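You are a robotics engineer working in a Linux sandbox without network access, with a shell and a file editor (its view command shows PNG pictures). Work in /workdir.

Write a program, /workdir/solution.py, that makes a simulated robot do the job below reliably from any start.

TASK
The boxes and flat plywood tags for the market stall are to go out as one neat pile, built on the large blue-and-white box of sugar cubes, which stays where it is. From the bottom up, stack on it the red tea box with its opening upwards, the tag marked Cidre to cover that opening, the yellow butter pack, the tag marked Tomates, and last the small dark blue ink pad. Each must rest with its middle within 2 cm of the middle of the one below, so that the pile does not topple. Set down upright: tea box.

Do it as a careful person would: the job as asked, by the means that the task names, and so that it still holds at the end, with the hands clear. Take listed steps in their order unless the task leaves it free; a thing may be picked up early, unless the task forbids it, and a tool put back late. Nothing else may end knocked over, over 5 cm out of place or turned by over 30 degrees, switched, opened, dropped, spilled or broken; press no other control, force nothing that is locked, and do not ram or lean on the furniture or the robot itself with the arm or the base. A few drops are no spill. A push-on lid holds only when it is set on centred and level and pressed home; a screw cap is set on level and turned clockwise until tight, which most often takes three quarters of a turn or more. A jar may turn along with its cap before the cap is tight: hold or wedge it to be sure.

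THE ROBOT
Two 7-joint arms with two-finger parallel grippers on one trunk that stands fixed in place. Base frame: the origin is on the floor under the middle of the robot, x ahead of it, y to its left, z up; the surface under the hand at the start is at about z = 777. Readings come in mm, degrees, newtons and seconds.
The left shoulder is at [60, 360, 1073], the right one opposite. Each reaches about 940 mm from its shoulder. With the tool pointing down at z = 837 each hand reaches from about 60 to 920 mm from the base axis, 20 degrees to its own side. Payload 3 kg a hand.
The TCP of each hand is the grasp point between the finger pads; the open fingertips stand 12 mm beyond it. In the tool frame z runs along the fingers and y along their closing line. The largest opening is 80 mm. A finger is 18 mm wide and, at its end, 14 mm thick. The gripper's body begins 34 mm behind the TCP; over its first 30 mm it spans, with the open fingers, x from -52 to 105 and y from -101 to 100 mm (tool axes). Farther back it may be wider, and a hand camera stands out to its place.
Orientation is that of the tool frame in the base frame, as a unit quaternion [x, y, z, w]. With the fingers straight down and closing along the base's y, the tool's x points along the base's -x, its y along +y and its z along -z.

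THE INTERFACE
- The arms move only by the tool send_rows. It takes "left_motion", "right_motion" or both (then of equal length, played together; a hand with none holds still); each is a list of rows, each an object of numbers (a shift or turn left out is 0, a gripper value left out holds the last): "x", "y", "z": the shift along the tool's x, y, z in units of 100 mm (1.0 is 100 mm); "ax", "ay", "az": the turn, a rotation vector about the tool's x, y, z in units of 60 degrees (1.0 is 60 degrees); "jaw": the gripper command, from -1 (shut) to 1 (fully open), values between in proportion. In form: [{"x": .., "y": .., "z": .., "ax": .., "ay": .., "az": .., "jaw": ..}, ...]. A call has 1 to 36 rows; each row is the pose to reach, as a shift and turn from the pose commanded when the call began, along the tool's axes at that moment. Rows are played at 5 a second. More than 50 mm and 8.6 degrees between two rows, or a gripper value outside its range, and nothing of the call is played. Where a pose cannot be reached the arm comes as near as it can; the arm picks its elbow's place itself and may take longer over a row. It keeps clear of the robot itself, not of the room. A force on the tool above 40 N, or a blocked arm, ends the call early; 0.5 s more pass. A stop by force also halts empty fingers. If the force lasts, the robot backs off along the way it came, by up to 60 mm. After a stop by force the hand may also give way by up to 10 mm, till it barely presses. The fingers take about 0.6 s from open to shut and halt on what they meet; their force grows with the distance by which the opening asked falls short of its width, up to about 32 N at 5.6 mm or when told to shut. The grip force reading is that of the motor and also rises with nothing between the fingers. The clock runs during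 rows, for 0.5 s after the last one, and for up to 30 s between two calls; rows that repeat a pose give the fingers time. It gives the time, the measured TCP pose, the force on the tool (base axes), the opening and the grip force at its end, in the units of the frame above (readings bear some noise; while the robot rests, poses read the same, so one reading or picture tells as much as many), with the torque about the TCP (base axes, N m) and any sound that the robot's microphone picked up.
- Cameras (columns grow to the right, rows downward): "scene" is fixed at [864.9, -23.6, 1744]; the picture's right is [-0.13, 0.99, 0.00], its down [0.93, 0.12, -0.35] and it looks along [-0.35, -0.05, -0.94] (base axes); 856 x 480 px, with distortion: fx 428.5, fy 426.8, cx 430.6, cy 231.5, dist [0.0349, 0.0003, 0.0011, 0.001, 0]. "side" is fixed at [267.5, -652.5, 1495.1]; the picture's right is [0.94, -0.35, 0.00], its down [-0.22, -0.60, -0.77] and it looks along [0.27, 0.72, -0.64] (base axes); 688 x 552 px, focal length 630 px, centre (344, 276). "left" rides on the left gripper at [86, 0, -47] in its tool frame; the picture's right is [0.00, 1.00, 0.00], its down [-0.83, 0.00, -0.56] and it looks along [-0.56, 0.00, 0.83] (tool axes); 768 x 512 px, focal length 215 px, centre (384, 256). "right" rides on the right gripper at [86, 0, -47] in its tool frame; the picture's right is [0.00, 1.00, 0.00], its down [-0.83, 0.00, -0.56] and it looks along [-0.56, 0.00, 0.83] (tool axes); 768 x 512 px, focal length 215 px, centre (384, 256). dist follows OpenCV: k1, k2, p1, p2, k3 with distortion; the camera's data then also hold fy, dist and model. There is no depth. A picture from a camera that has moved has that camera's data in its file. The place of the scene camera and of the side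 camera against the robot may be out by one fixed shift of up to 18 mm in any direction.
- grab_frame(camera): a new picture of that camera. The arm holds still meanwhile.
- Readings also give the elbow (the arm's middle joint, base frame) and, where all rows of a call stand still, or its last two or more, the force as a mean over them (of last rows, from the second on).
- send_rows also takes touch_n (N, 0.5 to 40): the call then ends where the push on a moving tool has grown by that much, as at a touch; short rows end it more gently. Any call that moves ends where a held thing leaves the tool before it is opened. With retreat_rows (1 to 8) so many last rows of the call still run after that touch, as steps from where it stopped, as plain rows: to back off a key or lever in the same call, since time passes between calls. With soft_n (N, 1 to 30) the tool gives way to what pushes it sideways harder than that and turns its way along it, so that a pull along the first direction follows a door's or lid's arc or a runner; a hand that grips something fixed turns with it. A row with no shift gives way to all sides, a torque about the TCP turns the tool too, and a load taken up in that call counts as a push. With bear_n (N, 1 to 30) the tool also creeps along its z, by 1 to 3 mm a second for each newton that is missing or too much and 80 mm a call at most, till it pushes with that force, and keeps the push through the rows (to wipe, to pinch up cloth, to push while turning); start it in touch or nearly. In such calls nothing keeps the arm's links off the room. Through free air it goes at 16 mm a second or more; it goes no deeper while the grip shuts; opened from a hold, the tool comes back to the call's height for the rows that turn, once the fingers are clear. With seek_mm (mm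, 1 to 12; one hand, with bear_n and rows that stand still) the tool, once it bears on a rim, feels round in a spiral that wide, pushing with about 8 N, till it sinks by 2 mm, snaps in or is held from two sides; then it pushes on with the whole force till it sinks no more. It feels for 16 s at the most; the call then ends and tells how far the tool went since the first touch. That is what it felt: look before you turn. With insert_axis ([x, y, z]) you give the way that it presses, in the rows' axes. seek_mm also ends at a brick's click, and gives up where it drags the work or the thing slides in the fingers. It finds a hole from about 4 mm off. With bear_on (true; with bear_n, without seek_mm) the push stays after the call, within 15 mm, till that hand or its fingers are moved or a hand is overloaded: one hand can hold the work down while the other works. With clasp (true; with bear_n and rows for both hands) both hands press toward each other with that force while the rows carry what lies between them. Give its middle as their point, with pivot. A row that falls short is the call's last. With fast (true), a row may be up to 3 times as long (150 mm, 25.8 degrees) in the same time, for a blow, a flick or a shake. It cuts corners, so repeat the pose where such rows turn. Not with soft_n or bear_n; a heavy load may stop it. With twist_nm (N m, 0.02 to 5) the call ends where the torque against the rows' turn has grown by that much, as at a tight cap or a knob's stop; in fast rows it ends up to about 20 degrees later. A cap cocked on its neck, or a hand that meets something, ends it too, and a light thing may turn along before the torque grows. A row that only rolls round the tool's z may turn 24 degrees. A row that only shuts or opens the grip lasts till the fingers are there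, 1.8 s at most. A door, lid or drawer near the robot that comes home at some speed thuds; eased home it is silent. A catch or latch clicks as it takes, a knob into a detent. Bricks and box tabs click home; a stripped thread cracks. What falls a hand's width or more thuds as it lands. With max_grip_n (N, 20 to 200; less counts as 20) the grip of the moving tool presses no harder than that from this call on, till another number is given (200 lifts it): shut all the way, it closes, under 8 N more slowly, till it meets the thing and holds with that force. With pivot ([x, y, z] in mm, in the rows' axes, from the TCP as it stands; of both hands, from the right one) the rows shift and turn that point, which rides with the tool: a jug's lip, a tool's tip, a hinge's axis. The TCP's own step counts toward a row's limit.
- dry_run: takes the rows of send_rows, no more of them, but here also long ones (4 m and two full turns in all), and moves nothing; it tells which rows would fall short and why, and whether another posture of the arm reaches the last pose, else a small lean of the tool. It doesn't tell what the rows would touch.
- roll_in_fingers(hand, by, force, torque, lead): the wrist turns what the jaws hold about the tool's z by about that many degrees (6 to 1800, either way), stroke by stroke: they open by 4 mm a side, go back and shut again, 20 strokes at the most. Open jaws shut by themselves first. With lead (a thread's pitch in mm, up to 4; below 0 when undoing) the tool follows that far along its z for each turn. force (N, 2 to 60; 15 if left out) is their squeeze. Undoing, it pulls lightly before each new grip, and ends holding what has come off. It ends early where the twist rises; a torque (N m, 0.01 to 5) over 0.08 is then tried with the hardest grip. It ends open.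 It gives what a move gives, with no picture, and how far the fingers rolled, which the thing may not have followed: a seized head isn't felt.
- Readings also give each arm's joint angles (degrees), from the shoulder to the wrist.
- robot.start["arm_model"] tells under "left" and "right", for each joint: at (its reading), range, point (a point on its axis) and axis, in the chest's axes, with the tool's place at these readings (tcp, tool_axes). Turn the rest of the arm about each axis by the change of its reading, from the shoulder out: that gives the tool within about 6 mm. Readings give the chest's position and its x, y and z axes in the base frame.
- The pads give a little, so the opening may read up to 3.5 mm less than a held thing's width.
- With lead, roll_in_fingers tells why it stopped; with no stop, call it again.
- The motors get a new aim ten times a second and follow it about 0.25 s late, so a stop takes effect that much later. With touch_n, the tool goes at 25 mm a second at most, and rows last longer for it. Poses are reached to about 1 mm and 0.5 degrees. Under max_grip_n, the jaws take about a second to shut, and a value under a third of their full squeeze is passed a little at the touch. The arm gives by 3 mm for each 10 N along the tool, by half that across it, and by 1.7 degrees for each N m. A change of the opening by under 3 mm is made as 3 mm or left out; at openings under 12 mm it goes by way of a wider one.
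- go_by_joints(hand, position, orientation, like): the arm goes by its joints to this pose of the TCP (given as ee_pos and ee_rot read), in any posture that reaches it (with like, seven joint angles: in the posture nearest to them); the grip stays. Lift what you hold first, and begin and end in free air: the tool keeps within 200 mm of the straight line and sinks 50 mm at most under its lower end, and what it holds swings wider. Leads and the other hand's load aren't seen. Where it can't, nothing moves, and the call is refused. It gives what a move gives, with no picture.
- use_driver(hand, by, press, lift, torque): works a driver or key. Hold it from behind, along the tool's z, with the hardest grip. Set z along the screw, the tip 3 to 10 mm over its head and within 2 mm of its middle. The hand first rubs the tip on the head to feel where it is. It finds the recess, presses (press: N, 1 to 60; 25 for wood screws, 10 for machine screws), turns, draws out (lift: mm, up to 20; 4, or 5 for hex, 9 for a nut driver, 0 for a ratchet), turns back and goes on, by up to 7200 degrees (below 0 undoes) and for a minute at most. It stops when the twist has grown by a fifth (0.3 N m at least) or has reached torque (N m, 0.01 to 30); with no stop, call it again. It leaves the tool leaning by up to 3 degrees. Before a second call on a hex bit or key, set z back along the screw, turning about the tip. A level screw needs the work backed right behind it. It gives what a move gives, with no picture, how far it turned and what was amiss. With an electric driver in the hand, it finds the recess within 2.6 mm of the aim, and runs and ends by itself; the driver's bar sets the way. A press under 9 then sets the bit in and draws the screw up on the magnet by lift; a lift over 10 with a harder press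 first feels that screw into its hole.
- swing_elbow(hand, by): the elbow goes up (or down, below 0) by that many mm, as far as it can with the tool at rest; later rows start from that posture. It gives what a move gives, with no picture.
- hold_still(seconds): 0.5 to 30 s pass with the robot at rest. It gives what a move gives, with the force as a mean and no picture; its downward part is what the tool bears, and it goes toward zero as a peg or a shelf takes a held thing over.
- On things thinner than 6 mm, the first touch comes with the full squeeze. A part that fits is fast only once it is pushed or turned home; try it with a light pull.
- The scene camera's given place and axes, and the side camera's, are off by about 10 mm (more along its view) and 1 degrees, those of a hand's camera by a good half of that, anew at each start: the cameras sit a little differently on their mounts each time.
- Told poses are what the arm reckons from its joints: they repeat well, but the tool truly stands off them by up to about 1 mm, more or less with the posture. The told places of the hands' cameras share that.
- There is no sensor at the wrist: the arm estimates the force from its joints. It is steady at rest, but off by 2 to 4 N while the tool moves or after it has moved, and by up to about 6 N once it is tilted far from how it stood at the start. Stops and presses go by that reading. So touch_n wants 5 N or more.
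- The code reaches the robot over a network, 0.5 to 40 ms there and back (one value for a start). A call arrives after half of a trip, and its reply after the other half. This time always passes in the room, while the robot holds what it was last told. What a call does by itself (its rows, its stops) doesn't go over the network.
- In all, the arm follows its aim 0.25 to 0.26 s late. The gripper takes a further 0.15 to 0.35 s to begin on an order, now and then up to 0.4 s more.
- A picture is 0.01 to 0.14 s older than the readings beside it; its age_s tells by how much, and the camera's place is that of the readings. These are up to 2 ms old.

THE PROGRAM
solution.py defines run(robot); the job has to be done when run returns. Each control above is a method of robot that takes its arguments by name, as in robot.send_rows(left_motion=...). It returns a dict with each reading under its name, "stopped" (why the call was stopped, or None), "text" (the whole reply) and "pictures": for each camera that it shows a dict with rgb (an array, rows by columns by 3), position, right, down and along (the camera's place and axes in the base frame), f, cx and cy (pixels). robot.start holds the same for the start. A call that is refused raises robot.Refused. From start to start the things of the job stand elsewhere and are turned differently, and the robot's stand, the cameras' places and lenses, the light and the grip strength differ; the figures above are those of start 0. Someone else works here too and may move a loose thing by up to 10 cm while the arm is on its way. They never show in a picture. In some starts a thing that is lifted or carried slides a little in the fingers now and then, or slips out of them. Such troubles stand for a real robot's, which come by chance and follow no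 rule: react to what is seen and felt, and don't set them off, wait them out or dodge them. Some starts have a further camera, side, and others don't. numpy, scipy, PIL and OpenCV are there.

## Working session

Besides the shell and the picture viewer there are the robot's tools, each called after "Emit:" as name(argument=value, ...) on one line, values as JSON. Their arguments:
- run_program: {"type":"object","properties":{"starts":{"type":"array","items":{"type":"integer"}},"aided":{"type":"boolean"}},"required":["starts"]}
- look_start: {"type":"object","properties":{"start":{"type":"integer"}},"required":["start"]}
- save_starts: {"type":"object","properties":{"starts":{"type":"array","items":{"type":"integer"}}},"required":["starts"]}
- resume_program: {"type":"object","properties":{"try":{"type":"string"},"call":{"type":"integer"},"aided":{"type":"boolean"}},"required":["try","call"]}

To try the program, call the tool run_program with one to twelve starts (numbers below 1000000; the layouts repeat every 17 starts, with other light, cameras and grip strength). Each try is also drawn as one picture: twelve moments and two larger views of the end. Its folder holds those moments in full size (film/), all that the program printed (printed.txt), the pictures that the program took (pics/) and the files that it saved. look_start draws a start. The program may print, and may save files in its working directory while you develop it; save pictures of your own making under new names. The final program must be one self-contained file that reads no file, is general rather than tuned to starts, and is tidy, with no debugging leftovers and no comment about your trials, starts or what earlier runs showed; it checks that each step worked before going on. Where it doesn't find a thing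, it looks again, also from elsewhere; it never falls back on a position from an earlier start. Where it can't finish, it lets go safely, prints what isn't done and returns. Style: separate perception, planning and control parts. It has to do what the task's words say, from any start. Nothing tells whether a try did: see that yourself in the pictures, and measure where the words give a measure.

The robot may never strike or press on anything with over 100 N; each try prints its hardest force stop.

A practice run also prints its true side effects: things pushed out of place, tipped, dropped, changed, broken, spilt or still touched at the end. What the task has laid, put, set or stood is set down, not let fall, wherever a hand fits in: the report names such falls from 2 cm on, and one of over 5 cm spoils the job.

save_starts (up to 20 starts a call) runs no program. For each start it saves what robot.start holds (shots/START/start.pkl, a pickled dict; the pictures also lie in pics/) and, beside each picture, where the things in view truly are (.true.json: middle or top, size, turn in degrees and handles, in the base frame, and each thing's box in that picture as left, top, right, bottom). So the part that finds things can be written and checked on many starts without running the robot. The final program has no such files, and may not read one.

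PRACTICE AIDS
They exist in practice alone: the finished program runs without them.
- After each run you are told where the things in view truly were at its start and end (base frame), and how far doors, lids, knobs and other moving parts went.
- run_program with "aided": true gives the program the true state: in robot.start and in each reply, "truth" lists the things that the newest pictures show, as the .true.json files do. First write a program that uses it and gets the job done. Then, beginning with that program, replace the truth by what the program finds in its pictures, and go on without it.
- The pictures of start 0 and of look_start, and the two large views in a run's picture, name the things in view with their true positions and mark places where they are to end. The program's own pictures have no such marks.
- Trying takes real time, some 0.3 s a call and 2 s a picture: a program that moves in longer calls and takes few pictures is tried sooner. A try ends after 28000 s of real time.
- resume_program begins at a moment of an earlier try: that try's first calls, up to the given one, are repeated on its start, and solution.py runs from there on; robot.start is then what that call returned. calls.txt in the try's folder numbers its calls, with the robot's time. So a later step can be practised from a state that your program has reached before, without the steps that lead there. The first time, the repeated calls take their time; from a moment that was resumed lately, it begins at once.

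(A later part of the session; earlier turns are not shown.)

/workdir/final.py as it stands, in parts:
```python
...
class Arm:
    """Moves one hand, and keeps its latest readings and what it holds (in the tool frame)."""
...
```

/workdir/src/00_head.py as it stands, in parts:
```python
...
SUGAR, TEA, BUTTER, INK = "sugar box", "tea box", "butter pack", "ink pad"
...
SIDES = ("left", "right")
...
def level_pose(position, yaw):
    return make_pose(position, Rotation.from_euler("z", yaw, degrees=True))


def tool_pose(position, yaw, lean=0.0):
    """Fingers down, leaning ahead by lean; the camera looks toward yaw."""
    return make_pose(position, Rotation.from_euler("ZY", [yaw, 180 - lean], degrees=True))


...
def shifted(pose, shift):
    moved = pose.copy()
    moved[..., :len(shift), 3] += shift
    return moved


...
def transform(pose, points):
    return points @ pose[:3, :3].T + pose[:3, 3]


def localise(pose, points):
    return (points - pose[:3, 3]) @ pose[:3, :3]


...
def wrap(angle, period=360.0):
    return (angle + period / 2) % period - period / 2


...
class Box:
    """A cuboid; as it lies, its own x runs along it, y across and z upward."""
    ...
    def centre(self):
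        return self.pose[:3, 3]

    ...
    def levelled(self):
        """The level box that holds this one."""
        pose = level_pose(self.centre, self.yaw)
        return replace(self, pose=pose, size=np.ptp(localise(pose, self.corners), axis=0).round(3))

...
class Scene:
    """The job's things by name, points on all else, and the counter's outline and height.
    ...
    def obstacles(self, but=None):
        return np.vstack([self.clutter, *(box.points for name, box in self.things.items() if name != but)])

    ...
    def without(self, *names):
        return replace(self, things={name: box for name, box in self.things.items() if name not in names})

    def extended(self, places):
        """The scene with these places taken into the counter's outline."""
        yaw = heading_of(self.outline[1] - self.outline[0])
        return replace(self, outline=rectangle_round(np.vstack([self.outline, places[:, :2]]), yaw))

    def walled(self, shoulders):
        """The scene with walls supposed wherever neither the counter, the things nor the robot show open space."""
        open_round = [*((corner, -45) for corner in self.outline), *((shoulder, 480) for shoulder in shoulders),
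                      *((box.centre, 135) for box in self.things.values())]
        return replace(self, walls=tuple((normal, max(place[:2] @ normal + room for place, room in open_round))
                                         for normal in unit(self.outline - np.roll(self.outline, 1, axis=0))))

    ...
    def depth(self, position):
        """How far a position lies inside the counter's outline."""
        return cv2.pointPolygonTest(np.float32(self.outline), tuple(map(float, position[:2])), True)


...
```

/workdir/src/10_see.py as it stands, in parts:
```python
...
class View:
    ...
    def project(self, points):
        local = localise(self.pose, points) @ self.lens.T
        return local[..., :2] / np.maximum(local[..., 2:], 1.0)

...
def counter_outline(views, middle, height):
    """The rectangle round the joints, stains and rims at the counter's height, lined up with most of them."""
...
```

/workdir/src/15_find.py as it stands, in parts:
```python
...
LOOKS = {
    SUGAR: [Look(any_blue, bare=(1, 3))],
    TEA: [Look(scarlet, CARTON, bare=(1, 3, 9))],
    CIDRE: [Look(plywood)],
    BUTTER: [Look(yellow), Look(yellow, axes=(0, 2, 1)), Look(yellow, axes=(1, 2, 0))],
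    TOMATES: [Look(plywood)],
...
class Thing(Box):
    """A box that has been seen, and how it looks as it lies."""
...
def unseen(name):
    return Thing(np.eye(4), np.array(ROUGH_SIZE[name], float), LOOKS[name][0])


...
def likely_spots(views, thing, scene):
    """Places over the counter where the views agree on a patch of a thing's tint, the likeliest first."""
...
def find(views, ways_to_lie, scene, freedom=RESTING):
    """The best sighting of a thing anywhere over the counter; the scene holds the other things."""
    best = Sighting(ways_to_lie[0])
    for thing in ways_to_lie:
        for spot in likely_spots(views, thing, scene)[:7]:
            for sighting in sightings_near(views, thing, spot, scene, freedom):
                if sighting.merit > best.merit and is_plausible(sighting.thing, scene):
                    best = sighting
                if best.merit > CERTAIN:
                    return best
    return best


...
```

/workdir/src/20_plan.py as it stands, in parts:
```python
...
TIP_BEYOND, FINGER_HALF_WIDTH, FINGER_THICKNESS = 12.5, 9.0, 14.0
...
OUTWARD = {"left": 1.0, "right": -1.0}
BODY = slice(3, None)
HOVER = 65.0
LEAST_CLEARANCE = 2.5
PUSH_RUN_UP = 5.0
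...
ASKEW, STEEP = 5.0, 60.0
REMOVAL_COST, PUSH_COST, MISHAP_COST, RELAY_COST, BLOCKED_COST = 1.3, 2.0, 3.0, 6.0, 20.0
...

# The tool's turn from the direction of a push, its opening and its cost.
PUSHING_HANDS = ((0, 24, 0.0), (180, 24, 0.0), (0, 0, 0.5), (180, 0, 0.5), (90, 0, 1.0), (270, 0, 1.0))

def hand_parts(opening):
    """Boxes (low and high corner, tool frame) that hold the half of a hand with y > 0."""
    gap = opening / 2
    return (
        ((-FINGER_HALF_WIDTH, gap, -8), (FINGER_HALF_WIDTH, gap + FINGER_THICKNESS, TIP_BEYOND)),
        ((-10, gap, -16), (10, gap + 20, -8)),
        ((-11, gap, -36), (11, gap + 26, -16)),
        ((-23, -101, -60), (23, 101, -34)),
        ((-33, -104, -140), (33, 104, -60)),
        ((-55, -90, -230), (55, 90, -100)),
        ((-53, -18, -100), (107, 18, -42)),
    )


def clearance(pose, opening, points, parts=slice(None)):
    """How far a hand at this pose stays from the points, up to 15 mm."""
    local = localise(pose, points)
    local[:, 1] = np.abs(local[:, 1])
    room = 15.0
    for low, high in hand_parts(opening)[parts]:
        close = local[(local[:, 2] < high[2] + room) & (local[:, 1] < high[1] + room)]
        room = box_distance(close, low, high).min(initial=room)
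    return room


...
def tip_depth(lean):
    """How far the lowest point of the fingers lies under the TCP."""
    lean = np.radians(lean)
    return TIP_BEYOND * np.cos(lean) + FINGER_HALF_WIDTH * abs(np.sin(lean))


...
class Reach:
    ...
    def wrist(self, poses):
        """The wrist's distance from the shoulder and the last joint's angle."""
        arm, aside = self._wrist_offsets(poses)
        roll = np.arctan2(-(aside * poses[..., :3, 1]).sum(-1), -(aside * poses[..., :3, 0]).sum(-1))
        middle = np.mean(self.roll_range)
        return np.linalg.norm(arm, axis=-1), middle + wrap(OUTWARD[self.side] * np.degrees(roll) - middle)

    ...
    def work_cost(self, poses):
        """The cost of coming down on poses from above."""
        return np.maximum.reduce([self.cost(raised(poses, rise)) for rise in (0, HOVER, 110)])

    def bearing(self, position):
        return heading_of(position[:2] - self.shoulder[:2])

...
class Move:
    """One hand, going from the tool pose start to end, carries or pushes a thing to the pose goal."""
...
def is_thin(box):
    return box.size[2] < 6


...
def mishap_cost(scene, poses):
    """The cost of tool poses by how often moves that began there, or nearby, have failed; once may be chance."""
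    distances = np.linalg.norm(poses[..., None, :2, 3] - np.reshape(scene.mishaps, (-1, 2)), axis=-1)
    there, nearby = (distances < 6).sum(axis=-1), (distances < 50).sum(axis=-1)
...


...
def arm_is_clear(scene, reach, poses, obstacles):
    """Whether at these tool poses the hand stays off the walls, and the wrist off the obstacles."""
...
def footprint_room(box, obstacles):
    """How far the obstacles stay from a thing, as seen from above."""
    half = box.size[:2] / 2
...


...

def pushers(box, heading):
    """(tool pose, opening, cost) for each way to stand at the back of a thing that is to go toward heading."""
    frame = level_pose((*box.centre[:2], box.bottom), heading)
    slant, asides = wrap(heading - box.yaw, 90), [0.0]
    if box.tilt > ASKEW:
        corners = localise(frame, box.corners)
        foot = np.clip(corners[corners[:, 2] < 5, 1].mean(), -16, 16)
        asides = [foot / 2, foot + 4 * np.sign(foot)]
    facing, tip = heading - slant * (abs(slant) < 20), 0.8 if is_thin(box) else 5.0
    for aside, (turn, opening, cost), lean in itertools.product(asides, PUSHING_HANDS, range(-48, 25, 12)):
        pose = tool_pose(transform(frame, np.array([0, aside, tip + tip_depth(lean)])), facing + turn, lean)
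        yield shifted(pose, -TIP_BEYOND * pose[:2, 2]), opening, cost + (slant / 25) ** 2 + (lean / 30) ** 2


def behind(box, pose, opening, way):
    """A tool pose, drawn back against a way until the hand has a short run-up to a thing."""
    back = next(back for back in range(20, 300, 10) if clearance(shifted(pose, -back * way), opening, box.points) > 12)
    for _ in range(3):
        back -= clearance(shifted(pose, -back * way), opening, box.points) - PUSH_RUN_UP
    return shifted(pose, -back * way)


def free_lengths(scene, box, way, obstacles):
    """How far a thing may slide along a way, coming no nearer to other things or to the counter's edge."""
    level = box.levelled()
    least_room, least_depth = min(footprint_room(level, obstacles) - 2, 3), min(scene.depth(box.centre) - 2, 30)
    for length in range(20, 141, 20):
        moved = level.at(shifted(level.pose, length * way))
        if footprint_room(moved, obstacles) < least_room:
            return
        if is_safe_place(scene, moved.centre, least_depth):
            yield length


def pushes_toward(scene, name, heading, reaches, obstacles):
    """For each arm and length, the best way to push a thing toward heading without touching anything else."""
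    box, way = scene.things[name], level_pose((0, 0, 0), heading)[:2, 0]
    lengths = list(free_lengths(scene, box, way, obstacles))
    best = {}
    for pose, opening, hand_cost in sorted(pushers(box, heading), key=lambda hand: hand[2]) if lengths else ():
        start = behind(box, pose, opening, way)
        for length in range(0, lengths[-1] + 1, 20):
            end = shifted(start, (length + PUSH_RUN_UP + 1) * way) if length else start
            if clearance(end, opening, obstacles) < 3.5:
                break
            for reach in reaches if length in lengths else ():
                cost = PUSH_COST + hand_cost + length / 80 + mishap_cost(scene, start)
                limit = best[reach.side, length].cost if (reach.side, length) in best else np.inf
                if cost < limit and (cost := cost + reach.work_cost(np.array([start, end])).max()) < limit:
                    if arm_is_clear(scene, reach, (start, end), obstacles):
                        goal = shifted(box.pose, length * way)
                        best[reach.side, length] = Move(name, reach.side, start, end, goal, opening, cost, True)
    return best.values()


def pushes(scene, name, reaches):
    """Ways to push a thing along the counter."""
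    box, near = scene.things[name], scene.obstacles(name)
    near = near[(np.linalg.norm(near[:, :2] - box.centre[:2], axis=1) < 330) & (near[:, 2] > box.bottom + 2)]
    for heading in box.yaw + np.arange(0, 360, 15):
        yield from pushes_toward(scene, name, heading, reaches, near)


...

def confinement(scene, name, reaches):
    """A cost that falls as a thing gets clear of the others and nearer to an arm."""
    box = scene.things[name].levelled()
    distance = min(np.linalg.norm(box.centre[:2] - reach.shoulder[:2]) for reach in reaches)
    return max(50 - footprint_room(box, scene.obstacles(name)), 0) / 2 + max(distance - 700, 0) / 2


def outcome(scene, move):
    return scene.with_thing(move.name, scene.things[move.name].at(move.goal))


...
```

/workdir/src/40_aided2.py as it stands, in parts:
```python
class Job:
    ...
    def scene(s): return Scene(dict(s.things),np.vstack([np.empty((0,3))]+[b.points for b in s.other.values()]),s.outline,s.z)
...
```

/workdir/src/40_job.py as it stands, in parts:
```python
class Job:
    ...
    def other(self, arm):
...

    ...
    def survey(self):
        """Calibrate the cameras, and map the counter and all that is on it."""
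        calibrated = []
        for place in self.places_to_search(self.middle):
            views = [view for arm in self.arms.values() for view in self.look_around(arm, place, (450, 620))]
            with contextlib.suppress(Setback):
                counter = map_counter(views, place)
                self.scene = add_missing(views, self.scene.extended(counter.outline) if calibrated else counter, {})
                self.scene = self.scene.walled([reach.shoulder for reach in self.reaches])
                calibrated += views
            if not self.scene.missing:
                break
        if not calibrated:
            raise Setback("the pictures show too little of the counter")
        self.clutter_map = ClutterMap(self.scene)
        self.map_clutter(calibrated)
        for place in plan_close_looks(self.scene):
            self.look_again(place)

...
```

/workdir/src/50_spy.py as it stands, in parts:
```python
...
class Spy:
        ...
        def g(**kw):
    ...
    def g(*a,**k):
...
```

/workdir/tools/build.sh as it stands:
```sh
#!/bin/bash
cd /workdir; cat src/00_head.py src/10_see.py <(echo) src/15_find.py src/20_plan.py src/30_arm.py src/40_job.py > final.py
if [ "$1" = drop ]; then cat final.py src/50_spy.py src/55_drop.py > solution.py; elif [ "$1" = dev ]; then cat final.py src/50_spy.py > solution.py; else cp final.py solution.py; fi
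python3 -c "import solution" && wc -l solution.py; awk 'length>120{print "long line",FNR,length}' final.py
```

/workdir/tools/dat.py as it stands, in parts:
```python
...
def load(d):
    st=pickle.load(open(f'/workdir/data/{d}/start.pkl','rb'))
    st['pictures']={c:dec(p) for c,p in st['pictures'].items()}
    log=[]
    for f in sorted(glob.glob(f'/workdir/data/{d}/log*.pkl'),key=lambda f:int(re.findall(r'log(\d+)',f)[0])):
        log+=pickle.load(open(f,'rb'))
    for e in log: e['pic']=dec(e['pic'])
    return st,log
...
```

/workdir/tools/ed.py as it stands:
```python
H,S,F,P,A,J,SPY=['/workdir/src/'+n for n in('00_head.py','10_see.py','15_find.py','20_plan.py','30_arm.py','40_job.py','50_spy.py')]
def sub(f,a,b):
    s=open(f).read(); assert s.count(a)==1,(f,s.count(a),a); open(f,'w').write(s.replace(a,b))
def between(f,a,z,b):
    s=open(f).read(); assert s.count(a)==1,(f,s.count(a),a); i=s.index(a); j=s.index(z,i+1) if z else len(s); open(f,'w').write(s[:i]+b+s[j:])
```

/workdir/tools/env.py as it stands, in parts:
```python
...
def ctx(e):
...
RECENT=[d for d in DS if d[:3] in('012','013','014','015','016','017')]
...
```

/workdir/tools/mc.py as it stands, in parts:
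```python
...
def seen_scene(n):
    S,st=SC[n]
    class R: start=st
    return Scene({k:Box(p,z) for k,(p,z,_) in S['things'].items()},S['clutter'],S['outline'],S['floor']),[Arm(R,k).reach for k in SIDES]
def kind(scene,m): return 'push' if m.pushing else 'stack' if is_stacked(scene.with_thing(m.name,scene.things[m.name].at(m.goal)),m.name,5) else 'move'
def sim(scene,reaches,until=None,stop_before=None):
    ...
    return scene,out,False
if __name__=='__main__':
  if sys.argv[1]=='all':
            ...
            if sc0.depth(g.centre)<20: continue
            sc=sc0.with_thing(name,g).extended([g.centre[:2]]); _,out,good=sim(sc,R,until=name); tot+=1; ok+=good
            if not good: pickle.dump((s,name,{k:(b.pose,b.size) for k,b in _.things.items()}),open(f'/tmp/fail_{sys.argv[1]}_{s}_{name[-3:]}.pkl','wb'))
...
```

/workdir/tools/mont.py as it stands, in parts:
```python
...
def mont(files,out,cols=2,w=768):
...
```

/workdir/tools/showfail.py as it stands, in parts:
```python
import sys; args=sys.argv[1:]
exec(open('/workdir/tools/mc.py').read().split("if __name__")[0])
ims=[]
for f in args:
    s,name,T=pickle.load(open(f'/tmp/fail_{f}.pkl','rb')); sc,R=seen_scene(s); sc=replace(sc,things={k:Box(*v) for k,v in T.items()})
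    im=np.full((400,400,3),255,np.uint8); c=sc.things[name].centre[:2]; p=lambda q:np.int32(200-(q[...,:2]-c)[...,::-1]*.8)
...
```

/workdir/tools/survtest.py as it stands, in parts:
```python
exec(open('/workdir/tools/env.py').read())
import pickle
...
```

```bash
cd /workdir && grep -n 'FIND\|COUNTER' runs/015_start89/printed.txt runs/016_start105/printed.txt | cut -c1-190 | awk 'NR<=10 || /105/' | head -20; cat >> tools/survtest.py <<'E'
    for k in sc.missing:
        s0=Scene({},np.empty((0,3)),counter_outline(V,mid,fl),fl); print([(q,round(s0.depth(T[q].centre)),round(sc.depth(T[q].centre))) for q in T]); print(T[k].centre,np.round(likely_spots(V,unseen(k),sc)[:12]).tolist())
E
python3 tools/survtest.py 89 105
```

```text
runs/015_start89/printed.txt:13:  COUNTER 10 views 786.5 [786.0] 4.1s
runs/015_start89/printed.txt:14:  FIND #32 sugar box 10 views sup 0.89 ov 0.73 merit 1.40 at [575. 597. 812.] yaw 106 tilt 0 err [-0.4 -0.6 -1. ] 0.4 ttilt 0 [168. 109.  51.] 0.3s
runs/015_start89/printed.txt:15:  FIND #32 tea box 10 views sup 0.20 ov 0.18 merit 0.33 at [397. 819. 825.] yaw 103 tilt 0 err [-249.  -185.7    0. ] -82.4 ttilt 0 BIGERR [140.  66.  77.] 0.
runs/015_start89/printed.txt:16:  FIND #32 butter pack 10 views sup 0.89 ov 0.76 merit 1.43 at [473. 385. 806.] yaw 5 tilt 0 err [-0.8 -0.7 -0.2] -0.4 ttilt 0 [98. 59. 38.] 0.3s
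runs/015_start89/printed.txt:17:  FIND #32 ink pad 10 views sup 0.86 ov 0.83 merit 1.44 at [346. 381. 793.] yaw 5 tilt 0 err [ 0.5 -0.6  0.3] -0.4 ttilt 0 [89. 59. 14.] 0.3s
runs/015_start89/printed.txt:18:  FIND #32 tag Cidre 10 views sup 0.97 ov 0.64 merit 1.41 at [342. 478. 788.] yaw 4 tilt 0 err [-1.9 -0.8  0.5] -0.5 ttilt 0 [97. 69.  3.] 0.3s
runs/015_start89/printed.txt:19:  FIND #32 tag Cidre 10 views sup 0.95 ov 0.66 merit 1.41 at [377. 651. 788.] yaw 4 tilt 0 err [-0.4 -1.3  0.5] -0.6 ttilt 0 [99. 68.  3.] 0.8s
runs/015_start89/printed.txt:34:  COUNTER 10 views 786.3 [786.0] 4.5s
runs/015_start89/printed.txt:35:  FIND #64 tea box 10 views sup 0.86 ov 0.75 merit 1.38 at [ 627. 1028.  825.] yaw 5 tilt 0 err [-1.6  1.7 -0.2] -0.1 ttilt 0 [138.  66.  77.] 0.3s
runs/015_start89/printed.txt:89:  FIND #153 tea box 5 views sup 0.85 ov 0.76 merit 1.39 at [ 628. 1026.  825.] yaw 6 tilt 0 err [-0.8 -0.2 -0.2] 0.0 ttilt 0 [138.  66.  77.] 0.2s
runs/016_start105/printed.txt:13:  COUNTER 10 views 768.8 [771.0] 4.5s
runs/016_start105/printed.txt:14:  FIND #32 sugar box 10 views sup 0.85 ov 0.62 merit 1.28 at [ 498. -184.  796.] yaw 68 tilt 0 err [-0.1  1.1 -2.3] 0.2 ttilt 0 [167. 109.  54.] 1.1s
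runs/016_start105/printed.txt:15:  FIND #32 tea box 10 views sup 0.87 ov 0.74 merit 1.38 at [ 800. -100.  808.] yaw 134 tilt 0 err [-1.3  0.5 -2.1] 0.8 ttilt 0 [138.  66.  78.] 0.4s
runs/016_start105/printed.txt:16:  FIND #32 butter pack 10 views sup 0.92 ov 0.80 merit 1.48 at [ 636. -398.  788.] yaw 133 tilt 0 err [-0.4  0.1 -2.6] 0.4 ttilt 0 [98. 60. 39.] 0.3s
runs/016_start105/printed.txt:17:  FIND #32 ink pad 10 views sup 0.85 ov 0.86 merit 1.45 at [ 381. -299.  776.] yaw 133 tilt 0 err [-0.2 -1.7 -2.1] 0.5 ttilt 0 [89. 58. 14.] 0.3s
runs/016_start105/printed.txt:18:  FIND #32 tag Cidre 10 views sup 0.99 ov 0.73 merit 1.50 at [580. -22. 770.] yaw 133 tilt 0 err [-2.7 -0.9 -2.2] 0.3 ttilt 0 [97. 69.  3.] 1.4s
runs/016_start105/printed.txt:19:  FIND #32 tag Cidre 10 views sup 0.26 ov 0.56 merit 0.65 at [ 679. -229.  770.] yaw 44 tilt 0 err [216.3 -70.2  -2.2] -89.3 ttilt 0 BIGERR [100.  70.   3.] 
runs/016_start105/printed.txt:33:  COUNTER 10 views 771.1 [771.0] 4.6s
runs/016_start105/printed.txt:34:  FIND #64 tag Cidre 10 views sup 0.79 ov 0.54 merit 1.17 at [432. -44. 770.] yaw 133 tilt 0 err [-1.8 -4.5 -2.2] 0.2 ttilt 0 [97. 70.  3.] 2.6s
runs/016_start105/printed.txt:111:  FIND #184 tea box 5 views sup 0.22 ov 0.42 merit 0.51 at [ 705. -255.  808.] yaw 56 tilt 0 err [  1.5 -48.5   5.9] 6.4 ttilt 90 BIGERR [138.  66.  78.] 1.
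89 4 1.40 0.34 1.43 1.44 1.39 1.40 err [1, 2, 1, 2, 1] ['tea box']
[('tea box', -213, -213), ('sugar box', 211, 211), ('tag Cidre', 68, 68), ('butter pack', 34, 34), ('tag Tomates', 113, 113), ('ink pad', 39, 39)]
[ 629. 1026.  825.] [[740.0, 698.0, 838.0], [866.0, 296.0, 826.0], [368.0, 776.0, 826.0], [1100.0, 422.0, 886.0]]
105 3 1.28 1.38 1.48 1.45 1.50 0.65 err [3, 3, 3, 4, 3] ['tag Cidre']
[('tea box', 340, 340), ('sugar box', 194, 194), ('tag Cidre', 48, 48), ('butter pack', 170, 170), ('tag Tomates', 135, 135), ('ink pad', 54, 54)]
[437.  -42.  772.5] [[748.0, 82.0, 770.0], [364.0, -536.0, 782.0], [406.0, -608.0, 854.0], [574.0, -26.0, 770.0], [784.0, -338.0, 770.0], [622.0, -284.0, 770.0], [688.0, -224.0, 770.0], [418.0, -38.0, 770.0], [736.0, -428.0, 770.0], [1018.0, -200.0, 770.0], [952.0, -170.0, 806.0], [1492.0, -68.0, 770.0]]
```

```bash
cd /workdir && python3 - <<'E'
exec(open('/workdir/tools/ed.py').read())
M='/workdir/tools/mc.py'
sub(M,"""    return Scene({k:Box(p,z) for k,(p,z,_) in S['things'].items()},S['clutter'],S['outline'],S['floor']),[Arm(R,k).reach for k in SIDES]""","""    R=[Arm(R,k).reach for k in SIDES]
    return Scene({k:Thing(p,z,LOOKS[k][0]) for k,(p,z,_) in S['things'].items()},S['clutter'],S['outline'],S['floor']).walled([r.shoulder for r in R]),R""")
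sub(M,".extended([g.centre[:2]])","")
sub(F,"likely_spots(views, thing, scene)[:7]","likely_spots(views, thing, scene)[:10]")
E
tools/build.sh; (time python3 tools/mc.py all) > /tmp/all.txt 2>&1 & (time python3 tools/mc.py flat 1) > /tmp/flat.txt 2>&1; wait; cut -c1-230 /tmp/all.txt; cut -c1-250 /tmp/flat.txt
```

```text
1886 solution.py
0 85 tea:l c4 g11 l24 | Cid:r c1 g8 | but:r c0 l-8 | Tom:r c1 | ink:r c0
0 102 tea:l c4 g11 l24 | Cid:r c0 g8 | but:r c0 l-8 | Tom:r c1 | ink:r c0
1 69 ink/push20:r c4 l12 7s | tea:l c8 g-22 l16 | Cid:l c2 g-8 | but:l c1 l-16 | Tom:l c2 g-8 | ink:l c1 l-8
1 86 ink/push20:r c4 l12 7s | tea:l c10 g33 l8 | Cid:l c2 g-8 l-6 | but:l c1 l-16 | Tom:l c1 g8 | ink:l c1 l-8
1 103 ink/push20:r c4 l12 6s | tea:l c9 g33 l16 | Cid:l c2 g8 | but:l c1 l-16 | Tom:l c1 g8 | ink:l c1 l-8
2 87 tea:r c2 | Cid:r c1 g-23 | but:r c0 | Tom:r c1 | ink:r c0
2 104 tea:r c2 | Cid:r c1 g-16 | but:r c0 | Tom:r c1 | ink:r c0
3 88 ink/push80:l c5 g63 7s | tea:r c2 l8 | Cid:l c0 | but:r c0 | Tom:l c2 g23 | ink:r c0
3 105 ink/push40:r c5 g-164 l24 6s | tea:r c2 l8 | Cid:l c0 | but:r c0 | Tom:l c1 g23 | ink:l c2 g14 l16
4 89 tea/move152:l c5 g-22 l32 | tea:l c4 | Cid:l c2 g8 l-6 | but:l c0 | Tom:l c0 | ink:l c1 g7 l-16
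5 90 Cid/push60:l c3 g-63 9s | tea:l c6 g22 l32 | Cid:r c0 | but:r c0 | Tom:r c0 | ink:r c0
5 107 Cid/push60:l c3 g-63 9s | tea:l c6 g22 l32 | Cid:r c0 | but:r c0 | Tom:r c0 | ink:r c0
6 91 ink/push40:l c4 g58 10s | tea:l c13 g11 l24 12s | but/move79:r c6 g32 l-32 16s | Cid:r c2 g8 | but:r c1 l8 | Tom:r c2 g8 l6 | ink:r c1 g7 l8
7 75 ink/move56:l c3 g21 l16 6s | tea:l c4 g11 l16 | Cid:l c1 g8 l6 | but:r c1 | Tom:r c0 | ink:r c0
7 92 ink/move56:l c3 g21 l16 6s | tea:l c4 g11 l16 | Cid:l c1 g8 l6 | but:r c1 | Tom:r c0 | ink:r c0
8 76 tea:r c3 l8 | Cid:r c0 | but:r c0 | Tom:r c0 | ink:r c0
8 93 tea:r c3 l8 | Cid:r c0 | but:r c0 | Tom:r c0 | ink:r c0
9 77 but/move50:l c2 g-16 6s | tea:l c1 | Cid:l c0 g8 | but:l c0 | Tom:l c0 | ink:l c0
9 94 but/move50:l c2 g8 l-8 5s | tea:l c1 | Cid:l c0 g8 | but:l c0 | Tom:l c0 | ink:l c0
10 78 Tom/move158:l c2 | tea:l c2 l8 | Cid:l c1 g-8 | but:l c0 | Tom:l c0 | ink:l c0
10 95 Tom/move127:l c2 | tea:l c2 | Cid:l c1 g-8 | but:l c0 | Tom:l c0 | ink:l c0
11 79 tea:l c2 l8 | Cid:l c2 g-16 | but:l c1 g8 l8 | Tom:l c1 g-8 l-6 | ink:l c0 g7
11 96 tea:l c2 l8 | Cid:l c1 g-16 | but:l c1 l8 | Tom:l c1 g-8 l-6 | ink:l c0
12 80 Cid/push120:r c4 g-61 l-12 9s | but/move103:l c2 6s | ink/move375:l c4 g7 l-32 4s | tea:l c2 | Cid:l c0 | but:l c0 | Tom:l c2 g8 l-6 | ink:l c0
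12 97 but/move103:l c2 5s | Cid/move79:r c3 5s | ink/move125:r c3 l-16 4s | tea:l c4 | Cid:l c1 g-8 | but:l c0 | Tom:l c2 g-8 l-6 | ink:l c1 g7 l-8
13 81 tea/move326:l c4 g33 l16 | tea:l c3 | Cid:l c2 g8 l-6 | but:l c0 | Tom:l c0 | ink:l c1 l-16
13 98 tea:l c5 g-22 l8 | Cid:l c2 g8 l-6 | but:l c0 | Tom:l c0 | ink:l c1 l-16
14 82 tea:l c2 g11 l16 | Cid:r c0 | but:r c2 l-8 | Tom:r c0 | ink:r c0
14 99 tea:l c2 g11 l16 | Cid:r c0 | but:r c2 l-8 | Tom:r c0 | ink:r c0
15 83 tea:l c3 | Cid:l c0 | but:l c2 g8 l16 | Tom:l c2 g8 | ink:l c0
15 100 tea:l c3 | Cid:l c0 | but:l c1 g8 l16 | Tom:l c2 g8 | ink:l c0
16 67 tea/move375:l c7 g33 l32 | tea:r c17 g11 l16 9s | Cid:r c5 g16 l12 9s | but:r c2 g8 l16 | Tom:r c6 g-24 l12 | ink:r c2 g7 l24
16 101 tea/move369:l c7 g33 l32 | tea:r c17 g11 l16 8s | Cid:r c5 g16 l12 9s | but:r c2 g8 l16 | Tom:r c6 g-24 l12 | ink:r c2 g7 l24

real	4m7.299s
user	4m5.476s
sys	0m0.164s
102 tag Tomates [  36. -115.  -24.] -79 0 depth 255 dist [788, 803] NOPLAN
92 butter pack [-124.   77.   -7.] 17 0 depth 202 dist [915, 732] NOPLAN
92 tag Tomates [  17. -116.  -25.] 47 0 depth 331 dist [780, 806] NOPLAN
99 butter pack [-116.   68.   -7.] 84 0 depth 191 dist [954, 706] NOPLAN
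38 42

real	3m54.152s
user	3m51.985s
sys	0m0.208s
```

```bash
cd /workdir && python3 - <<'E'
import pickle
for n,name in [(98,'butter pack'),(100,'tag Cidre'),(103,'tag Cidre')]:
    st=pickle.load(open(f'data/016_start{n}/start.pkl','rb'))
    pickle.dump((n,name,{k:(p,z) for k,(p,z,_) in st['scene']['things'].items()}),open(f'/tmp/fail_real_{n}.pkl','wb'))
E
python3 tools/showfail.py flat_102_tes flat_92_ack flat_92_tes flat_99_ack; cp viz/a.png viz/b.png; python3 tools/showfail.py real_98 real_100 real_103 real_103; python3 -c "
import cv2,numpy as np; cv2.imwrite('viz/m.png',np.vstack([cv2.imread('viz/b.png'),cv2.imread('viz/a.png')]))"; grep -n 'INJECTED' -A30 runs/016_start103/printed.txt | grep -v '   #\|TRACK' | cut -c1-260 | tail -20
```

```text
86:Setback with the tea box: INJECTED drop at [  28. -105.  102.]
94-  FIND #149 tea box 5 views sup 1.00 ov 0.71 merit 1.50 at [773. -61. 810.] yaw 175 tilt 0 err [611.7 254.8  -0.4] 77.8 ttilt 0 BIGERR [139.  65.  77.] 0.7s
97-  CLUTTER #149 4538 0.4s
98-PLAN #150 tea box STACK left cost 7.9 grip [11.  0. 17.] [-5. 16.] [-98.  16.] by [-439.  555.   51.] 79 1.0s
101-Setback with the tea box: the tea box does not show where it should be
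109-  FIND #168 tea box 5 views sup 0.75 ov 0.65 merit 1.21 at [447. 518. 810.] yaw 96 tilt 0 err [-3.3  1.7 -0.4] -0.6 ttilt 0 [139.  65.  77.] 0.1s
110-  CLUTTER #168 4281 0.4s
111-PLAN #169 tea box STACK left cost 7.7 grip [-11.  -0.  33.] [-84. -16.] [ 82. -16.] by [-113.  -25.   51.] 79 1.2s
116-  CONFIRM tea box sup 0.95 ov 0.11 merit 1.02 gap 0.8 0.5 at [446. 517. 810.] yaw 98 tilt 0 err [-2.2  0.5 -0.4] 0.6 ttilt 0
--
174:Setback with the tag Cidre: INJECTED drop at [-76. -18. 129.]
182-  FIND #252 tag Cidre 5 views sup 0.97 ov 0.91 merit 1.60 at [291. 330. 772.] yaw 74 tilt 0 err [-0.   0.1 -0. ] -0.9 ttilt 180 [97. 68.  3.] 0.4s
186-  CLUTTER #252 4258 0.3s
188-  dry right hand would fall short: row 8 (row 8: the arm would meet the other arm; short by 12.0 mm and 1.0 degrees; another posture of the arm reaches the last pose)
190-  dry right hand would fall short: row 12 (row 12: the arm would meet the other arm; short by 12.0 mm and 1.0 degrees; no clear posture reaches the last pose from here; it does with the tool turned by [15.0
191-  dry right hand would fall short: row 12, 14 (row 12: the arm would meet the other arm; short by 36.0 mm and 3.0 degrees; no clear posture reaches the last pose from here; it does with the tool turned by [
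192-  dry right hand would fall short: row 6, 7, 8, 9, 10, 11, 12, 13, 14 (row 6: joint 7 at its end (1 is at the shoulder); short by 21.0 mm and 70.0 degrees; another posture of the arm reaches the last pose)
193-  dry right hand would fall short: row 6, 7, 8, 9, 10, 11, 12, 13, 14 (row 6: joint 7 at its end (1 is at the shoulder); short by 21.0 mm and 71.0 degrees; another posture of the arm reaches the last pose)
194-NO PLAN
203-  CLUTTER #274 4260 0.3s
```

View /workdir/viz/m.png

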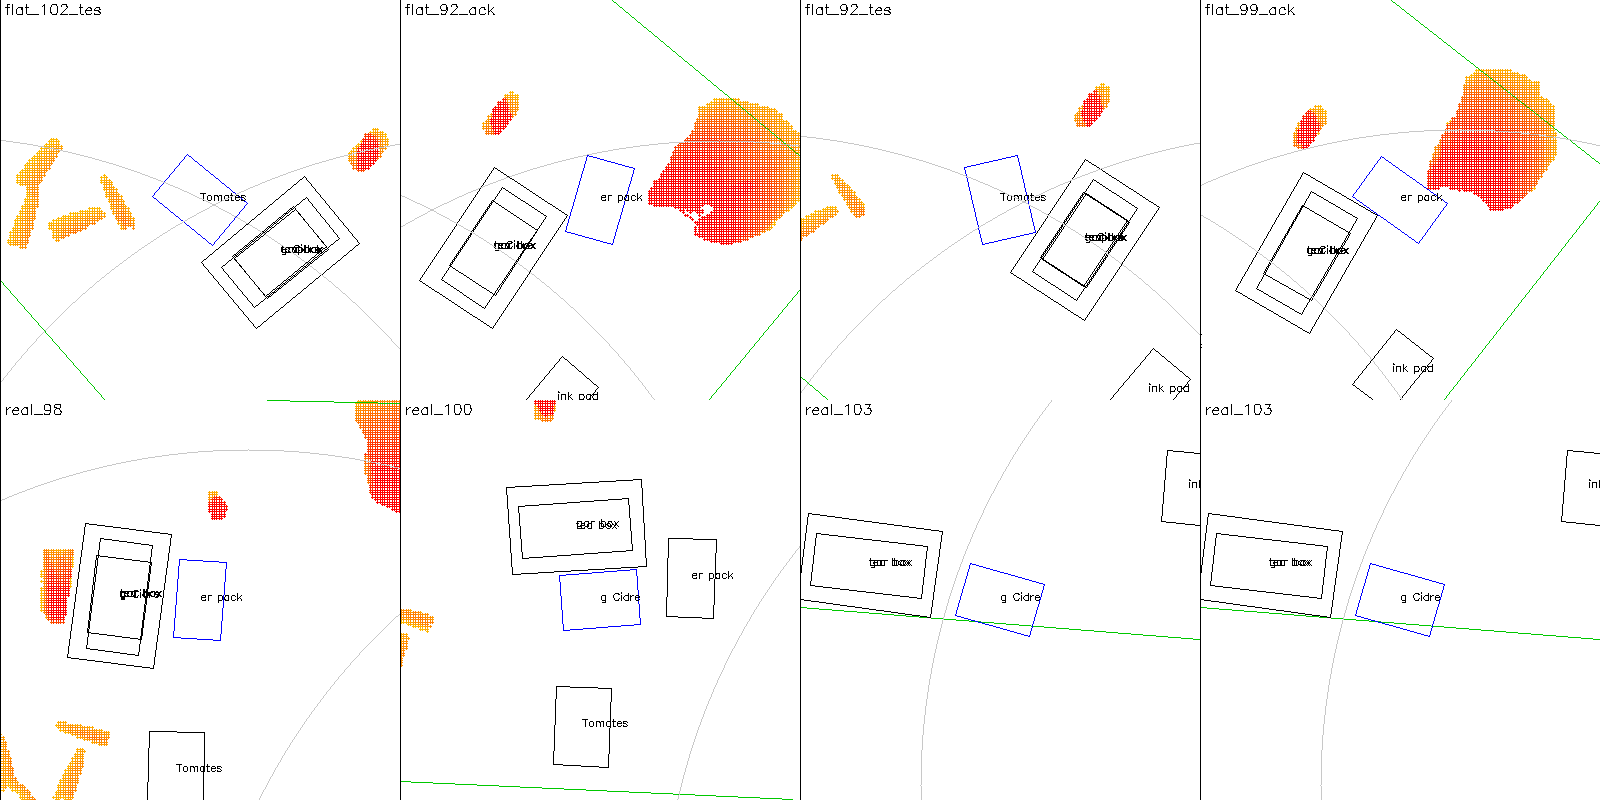

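```bash
cd /workdir && sed -n 150,168p src/20_plan.py; cat > /tmp/e3.py <<'E'
exec(open('/workdir/tools/ed.py').read())
between(P,"# The tool's turn from the direction of a push","def hand_parts",'''# Ways to push: the tool's turn from the direction of the push, its opening, its shift aside, and the cost.
PUSHING_HANDS = ((0, 24, 0, 0.0), (0, 0, 0, 0.5), (90, 0, 0, 1.0),
                 (0, 80, 47, 1.5), (0, 80, -47, 1.5), (0, 80, 66, 3.0), (0, 80, -66, 3.0))


''')
sub(P,"BODY = slice(3, None)","FINGERS, BODY = slice(0, 3), slice(3, None)")
sub(P,'''def clearance(pose, opening, points, parts=slice(None)):
    """How far a hand at this pose stays from the points, up to 15 mm."""
    local = localise(pose, points)
    local[:, 1] = np.abs(local[:, 1])
    room = 15.0
''','''def clearance(pose, opening, points, parts=slice(None), room=15.0):
    """How far a hand at this pose stays from the points, up to room."""
    local = localise(pose, points)
    local[:, 1] = np.abs(local[:, 1])
''')
between(P,"def pushers","def free_lengths",'''def pushers(box, heading):
    """(tool pose, opening, cost) for each way to stand at the back of a thing that is to go toward heading."""
    frame = level_pose((*box.centre[:2], box.bottom), heading)
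    slant, asides = wrap(heading - box.yaw, 90), [0.0]
    if box.tilt > ASKEW:
        corners = localise(frame, box.corners)
        foot = np.clip(corners[corners[:, 2] < 5, 1].mean(), -16, 16)
        asides = [foot / 2, foot + 4 * np.sign(foot)]
    facing = heading - slant * (abs(slant) < 20)
    tips = (0.8,) if is_thin(box) else (5.0, min(box.size[2] * 0.6, 24.0))
    for aside, hand, turn, lean, tip in itertools.product(asides, PUSHING_HANDS, (0, 180), range(-48, 25, 12), tips):
        yaw, opening, shift, cost = hand
        position = transform(frame, np.array([0, aside + shift, tip + tip_depth(lean)]))
        pose = tool_pose(position, facing + yaw + turn, lean)
        cost += (slant / 25) ** 2 + (lean / 30) ** 2 + tips.index(tip)
        yield shifted(pose, -TIP_BEYOND * pose[:2, 2]), opening, cost


def behind(box, pose, opening, way):
    """A tool pose, drawn back against a way until the fingers have a short run-up to a thing."""
    back = 130.0
    for _ in range(4):
        back -= clearance(shifted(pose, -back * way), opening, box.points, FINGERS, back) - PUSH_RUN_UP
    return shifted(pose, -back * way)


''')
between(P,"def pushes_toward","def pushes(",'''def pushes_toward(scene, name, heading, reaches, obstacles):
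    """For each arm and length, the best way to push a thing toward heading with the fingers alone."""
    box, way = scene.things[name], level_pose((0, 0, 0), heading)[:2, 0]
    lengths = list(free_lengths(scene, box, way, obstacles))
    best = {}
    for pose, opening, hand_cost in sorted(pushers(box, heading), key=lambda hand: hand[2]) if lengths else ():
        start = behind(box, pose, opening, way)
        if clearance(shifted(start, PUSH_RUN_UP * way), opening, box.points, BODY) < LEAST_CLEARANCE:
            continue
        for length in range(0, lengths[-1] + 1, 20):
            end = shifted(start, (length + PUSH_RUN_UP + 1) * way) if length else start
            if clearance(end, opening, obstacles) < 3.5:
                break
            for reach in reaches if length in lengths else ():
                cost = PUSH_COST + hand_cost + length / 80 + mishap_cost(scene, start)
                limit = best[reach.side, length].cost if (reach.side, length) in best else np.inf
                if cost < limit and (cost := cost + reach.work_cost(np.array([start, end])).max()) < limit:
                    if arm_is_clear(scene, reach, (start, end), obstacles):
                        goal = shifted(box.pose, length * way)
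                        best[reach.side, length] = Move(name, reach.side, start, end, goal, opening, cost, True)
    return best.values()


''')
between(P,"def confinement","def outcome",'''def confinement(scene, name, reaches):
    """A cost that falls as a thing gets clear of the others and to a good distance from an arm."""
    box = scene.things[name].levelled()
    neighbours = [scene.clutter, *(other.points for other in scene.without(name).things.values())]
    astray = min(abs(np.linalg.norm(box.centre[:2] - reach.shoulder[:2]) - 520) for reach in reaches)
    return sum(max(70 - footprint_room(box, points), 0) for points in neighbours) / 4 + max(astray - 180, 0) / 2


''')
E
python3 /tmp/e3.py; tools/build.sh; cat > tools/redo.py <<'E'
import sys; args=sys.argv[1:]
exec(open('/workdir/tools/mc.py').read().split("if __name__")[0])
for f in args:
    f,*only=f.split(':')
    s,name,T=pickle.load(open(f'/tmp/fail_{f}.pkl','rb')); sc,R=seen_scene(s); sc=replace(sc,things={k:Thing(*v[:2],LOOKS[k][v[2] if len(v)>2 else 0]) for k,v in T.items()})
    t=time.time(); print(f,' | '.join(sim(sc,[r for r in R if not only or r.side in only],until=name)[1]),'%.0fs'%(time.time()-t),flush=True)
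E
python3 tools/redo.py flat_102_tes flat_92_ack flat_92_tes flat_99_ack & python3 tools/redo.py real_98 real_100 real_103 real_103:left; wait
```

```text
    opening: float
    cost: float
    pushing: bool = False

    def course(self, reach, now):
        """A few poses that outline the hand's whole way from where it is now."""
        over_start, over_end = raised(self.start, HOVER), raised(self.end, HOVER)
        return [*reach.sweep(now, over_start)[::-4][::-1], self.start,
                *reach.sweep(over_start, over_end)[::-3][::-1], self.end]


def cheapest(moves, count=None):
    return sorted((move for move in moves if np.isfinite(move.cost)), key=lambda move: move.cost)[:count]


def is_thin(box):
    return box.size[2] < 6


1893 solution.py
flat_102_tes NOPLAN 2s
flat_92_ack NOPLAN 4s
real_98 but/push100:l c8 g63 l0 7s | but:l c2 g-16 l16 7s
flat_92_tes NOPLAN 3s
flat_99_ack NOPLAN 1s
real_100 but/move56:l c50 g8 l16 21s | Cid/push140:l c6 g-67 l12 | Cid:l c1 g15 l0 24s
real_103 Cid/move158:r c5 g0 l0 | Cid:l c2 g8 l0 3s
real_103 Cid/push120:l c10 g-47 l-36 | Cid:l c2 g8 l0 2s
```

```bash
cd /workdir && cat > /tmp/dbg.py <<'E'
import sys; args=sys.argv[1:]
exec(open('/workdir/tools/mc.py').read().split("if __name__")[0])
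from collections import Counter
for f in args:
    s,name,T=pickle.load(open(f'/tmp/fail_{f}.pkl','rb')); sc,R=seen_scene(s); sc=replace(sc,things={k:Thing(*v[:2],LOOKS[k][0]) for k,v in T.items()})
    box=sc.things[name]; near=sc.obstacles(name); near=near[near[:,2]>box.bottom+2]; print(f,box.yaw,[r.bearing(box.centre) for r in R],R[0].roll_range)
    for h in box.yaw+np.arange(0,360,15):
        way=level_pose((0,0,0),h)[:2,0]; L=list(free_lengths(sc,box,way,near)); C=Counter(); spans=[]
        if not L: continue
        for pose,op,c in pushers(box,h):
            st=behind(box,pose,op,way)
            if clearance(shifted(st,5*way),op,box.points,BODY)<2.5: C['self']+=1
            elif clearance(st,op,near,FINGERS)<3.5: C['fing']+=1
            elif clearance(st,op,near)<3.5: C['body']+=1
            elif not any(np.isfinite(r.work_cost(st)) for r in R): C['reach']+=1; spans+=[tuple(np.round(r.wrist(st)).tolist()) for r in R]
            else: C['ok']+=1
        print(round(wrap(h)),L[-1],dict(C),sorted(spans)[:3])
E
python3 /tmp/dbg.py flat_102_tes flat_92_tes real_100 flat_92_ack
```

```text
flat_102_tes 50.738008925617585 [np.float64(-25.822666719053863), np.float64(28.00373411719124)] (-209.0, 119.0)
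51 140 {'self': 4, 'fing': 94} []
66 40 {'self': 4, 'fing': 94} []
81 40 {'self': 4, 'fing': 88, 'body': 6} []
96 20 {'self': 5, 'fing': 72, 'body': 17, 'reach': 4} [(737.0, 106.0), (749.0, -67.0), (749.0, 113.0)]
111 20 {'self': 5, 'body': 43, 'fing': 38, 'reach': 12} [(706.0, 109.0), (714.0, 119.0), (731.0, -54.0)]
126 20 {'self': 5, 'body': 43, 'reach': 23, 'fing': 27} [(673.0, -206.0), (694.0, -201.0), (725.0, -198.0)]
141 20 {'self': 6, 'body': 37, 'reach': 29, 'fing': 26} [(676.0, -207.0), (692.0, -200.0), (697.0, -202.0)]
-54 60 {'self': 5, 'body': 38, 'fing': 40, 'ok': 6, 'reach': 9} [(616.0, -206.0), (643.0, -202.0), (681.0, -200.0)]
-39 140 {'self': 6, 'body': 38, 'ok': 2, 'fing': 52} []
-24 140 {'self': 5, 'fing': 68, 'body': 23, 'ok': 2} []
-9 140 {'self': 5, 'fing': 86, 'body': 7} []
6 140 {'self': 5, 'fing': 86, 'reach': 1, 'body': 6} [(749.0, 27.0), (825.0, 27.0)]
21 140 {'self': 4, 'fing': 94} []
36 140 {'self': 4, 'fing': 94} []
flat_92_tes 13.214100044795886 [np.float64(-25.11582124162639), np.float64(28.8480136161542)] (-209.0, 119.0)
13 140 {'self': 4, 'fing': 85, 'body': 8, 'reach': 1} [(762.0, 36.0), (861.0, 22.0)]
28 140 {'self': 4, 'fing': 91, 'body': 3} []
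43 140 {'self': 4, 'fing': 94} []
58 140 {'self': 5, 'fing': 93} []
73 140 {'self': 5, 'fing': 86, 'body': 6, 'reach': 1} [(759.0, -88.0), (801.0, 134.0)]
88 120 {'self': 5, 'fing': 78, 'body': 15} []
103 120 {'self': 6, 'body': 29, 'fing': 60, 'reach': 3} [(719.0, 111.0), (734.0, -62.0), (734.0, 118.0)]
118 140 {'self': 5, 'body': 43, 'fing': 44, 'reach': 6} [(716.0, 111.0), (725.0, 101.0), (732.0, 110.0)]
133 140 {'self': 5, 'body': 57, 'fing': 27, 'reach': 9} [(698.0, -217.0), (718.0, -210.0), (718.0, -30.0)]
148 140 {'self': 5, 'body': 42, 'reach': 21, 'fing': 25, 'ok': 5} [(678.0, -204.0), (686.0, -197.0), (734.0, -190.0)]
-32 100 {'self': 5, 'body': 32, 'ok': 27, 'reach': 7, 'fing': 27} [(574.0, -201.0), (725.0, -190.0), (725.0, -98.0)]
-17 140 {'self': 4, 'body': 41, 'fing': 35, 'ok': 14, 'reach': 4} [(716.0, -176.0), (716.0, 4.0), (764.0, 4.0)]
-2 140 {'self': 4, 'fing': 61, 'body': 26, 'reach': 4, 'ok': 3} [(565.0, 100.0), (713.0, 33.0), (741.0, -62.0)]
real_100 94.55751840278622 [np.float64(19.081614350582107), np.float64(63.856752169989036)] (-209.0, 119.0)
95 140 {'self': 4, 'fing': 72, 'body': 22} []
110 140 {'self': 4, 'fing': 87, 'body': 7} []
125 140 {'self': 4, 'fing': 88, 'body': 6} []
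140 80 {'self': 5, 'fing': 93} []
155 60 {'self': 5, 'fing': 93} []
170 60 {'self': 5, 'fing': 93} []
-175 60 {'self': 6, 'fing': 92} []
-160 60 {'self': 5, 'fing': 93} []
-145 80 {'self': 5, 'fing': 93} []
-130 40 {'self': 5, 'fing': 93} []
-115 20 {'self': 4, 'fing': 88, 'body': 6} []
-100 20 {'self': 4, 'fing': 72, 'body': 20, 'ok': 1, 'reach': 1} [(331.0, 116.0), (892.0, -98.0)]
-85 20 {'self': 4, 'fing': 67, 'body': 23, 'ok': 2, 'reach': 2} [(317.0, 113.0), (319.0, -225.0), (885.0, -97.0)]
flat_92_ack 163.71928669290745 [np.float64(-38.515307622385855), np.float64(11.828421370425353)] (-209.0, 119.0)
164 140 {'self': 32, 'body': 119, 'reach': 12, 'fing': 33} [(694.0, 111.0), (710.0, 116.0), (720.0, 115.0)]
179 140 {'self': 34, 'body': 80, 'reach': 13, 'fing': 69} [(689.0, 107.0), (701.0, 113.0), (712.0, 112.0)]
-166 140 {'self': 40, 'body': 75, 'reach': 42, 'ok': 2, 'fing': 37} [(717.0, -186.0), (719.0, -182.0), (719.0, -2.0)]
-151 20 {'self': 39, 'body': 78, 'reach': 34, 'fing': 45} [(660.0, -204.0), (671.0, -205.0), (687.0, -200.0)]
-136 20 {'self': 40, 'body': 85, 'reach': 27, 'fing': 44} [(660.0, -220.0), (663.0, 132.0), (680.0, -221.0)]
-121 20 {'self': 30, 'reach': 12, 'fing': 73, 'body': 81} [(639.0, 104.0), (639.0, 104.0), (647.0, 111.0)]
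-106 20 {'self': 34, 'fing': 116, 'body': 42, 'reach': 4} [(668.0, 103.0), (677.0, 110.0), (685.0, 103.0)]
-91 20 {'self': 30, 'fing': 143, 'reach': 2, 'body': 21} [(673.0, 103.0), (683.0, 110.0), (895.0, -67.0)]
-76 20 {'self': 40, 'fing': 156} []
-61 20 {'self': 39, 'fing': 157} []
-46 40 {'self': 40, 'fing': 141, 'body': 15} []
-31 40 {'self': 34, 'fing': 104, 'body': 46, 'ok': 12} []
-16 40 {'self': 32, 'fing': 58, 'body': 85, 'ok': 21} []
```

```bash
cd /workdir && sed -i 's/(0, 80, 66, 3.0), (0, 80, -66, 3.0)/(0, 80, 71, 3.0), (0, 80, -71, 3.0)/' src/20_plan.py && tools/build.sh && cat > /tmp/top.py <<'E'
exec(open('/workdir/tools/env.py').read())
import pickle
CASES={}
for d in RECENT:
    for f in sorted(glob.glob(f'data/{d}/log*.pkl'),key=lambda f:int(re.findall(r'log(\d+)',f)[0]))[:7]:
        for e in pickle.load(open(f,'rb')):
            for t in e['truth'] or []:
                if t['name'] in (TEA,BUTTER,INK) and t['tilt']>4 and 'look_again' in e['note']:
                    CASES.setdefault((d,t['name'],round(t['tilt']/5)*5,tuple(np.round(np.array(t['centre'])/10))),[]).append((e,t))
print([(k[0],k[1],k[2],len(v)) for k,v in CASES.items()]); print(next(iter(CASES.values()))[0][1])
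pickle.dump({k:v[:5] for k,v in CASES.items()},open('data/toppled.pkl','wb'))
ims=[]
for k,v in CASES.items():
    if len(v)<4: continue
    for e,t in (v*2)[:5]:
        e=dict(e,pic=dec(e['pic'])); V,sc=ctx(e); c=V.project(np.array(t['centre'])); r=95*215/localise(V.pose,np.array(t['centre']))[2]
        A=np.array([[125/r,0,125-c[0]*125/r],[0,125/r,85-c[1]*125/r]]); im=cv2.warpAffine(np.uint8(np.clip(V.rgb/V.camera.white*130,0,255))[...,::-1].copy(),A,(250,170),flags=cv2.INTER_CUBIC)
        cv2.putText(im,f"{k[0][:3]}_{k[0][9:]} {k[2]}",(3,12),0,.4,(0,255,255)); ims.append(im)
mont(ims,'viz/m.png',5,250)
E
python3 /tmp/top.py
```

```text
1893 solution.py
[('013_start60', 'butter pack', 90, 13), ('016_start101', 'butter pack', 90, 5), ('016_start101', 'butter pack', 90, 20), ('016_start102', 'butter pack', 180, 30), ('016_start102', 'ink pad', 180, 25), ('016_start104', 'tea box', 90, 90), ('016_start105', 'tea box', 90, 90), ('016_start97', 'tea box', 90, 35), ('016_start97', 'tea box', 90, 27), ('016_start99', 'tea box', 90, 50), ('016_start99', 'tea box', 90, 10), ('016_start99', 'tea box', 90, 5), ('016_start99', 'tea box', 90, 5)]
{'name': 'butter pack', 'centre': [746.0, 283.0, 817.0], 'size': [100.0, 62.0, 40.0], 'yaw': 48.0, 'tilt': 90, 'foot_top_z': [786.0, 848.0]}
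```

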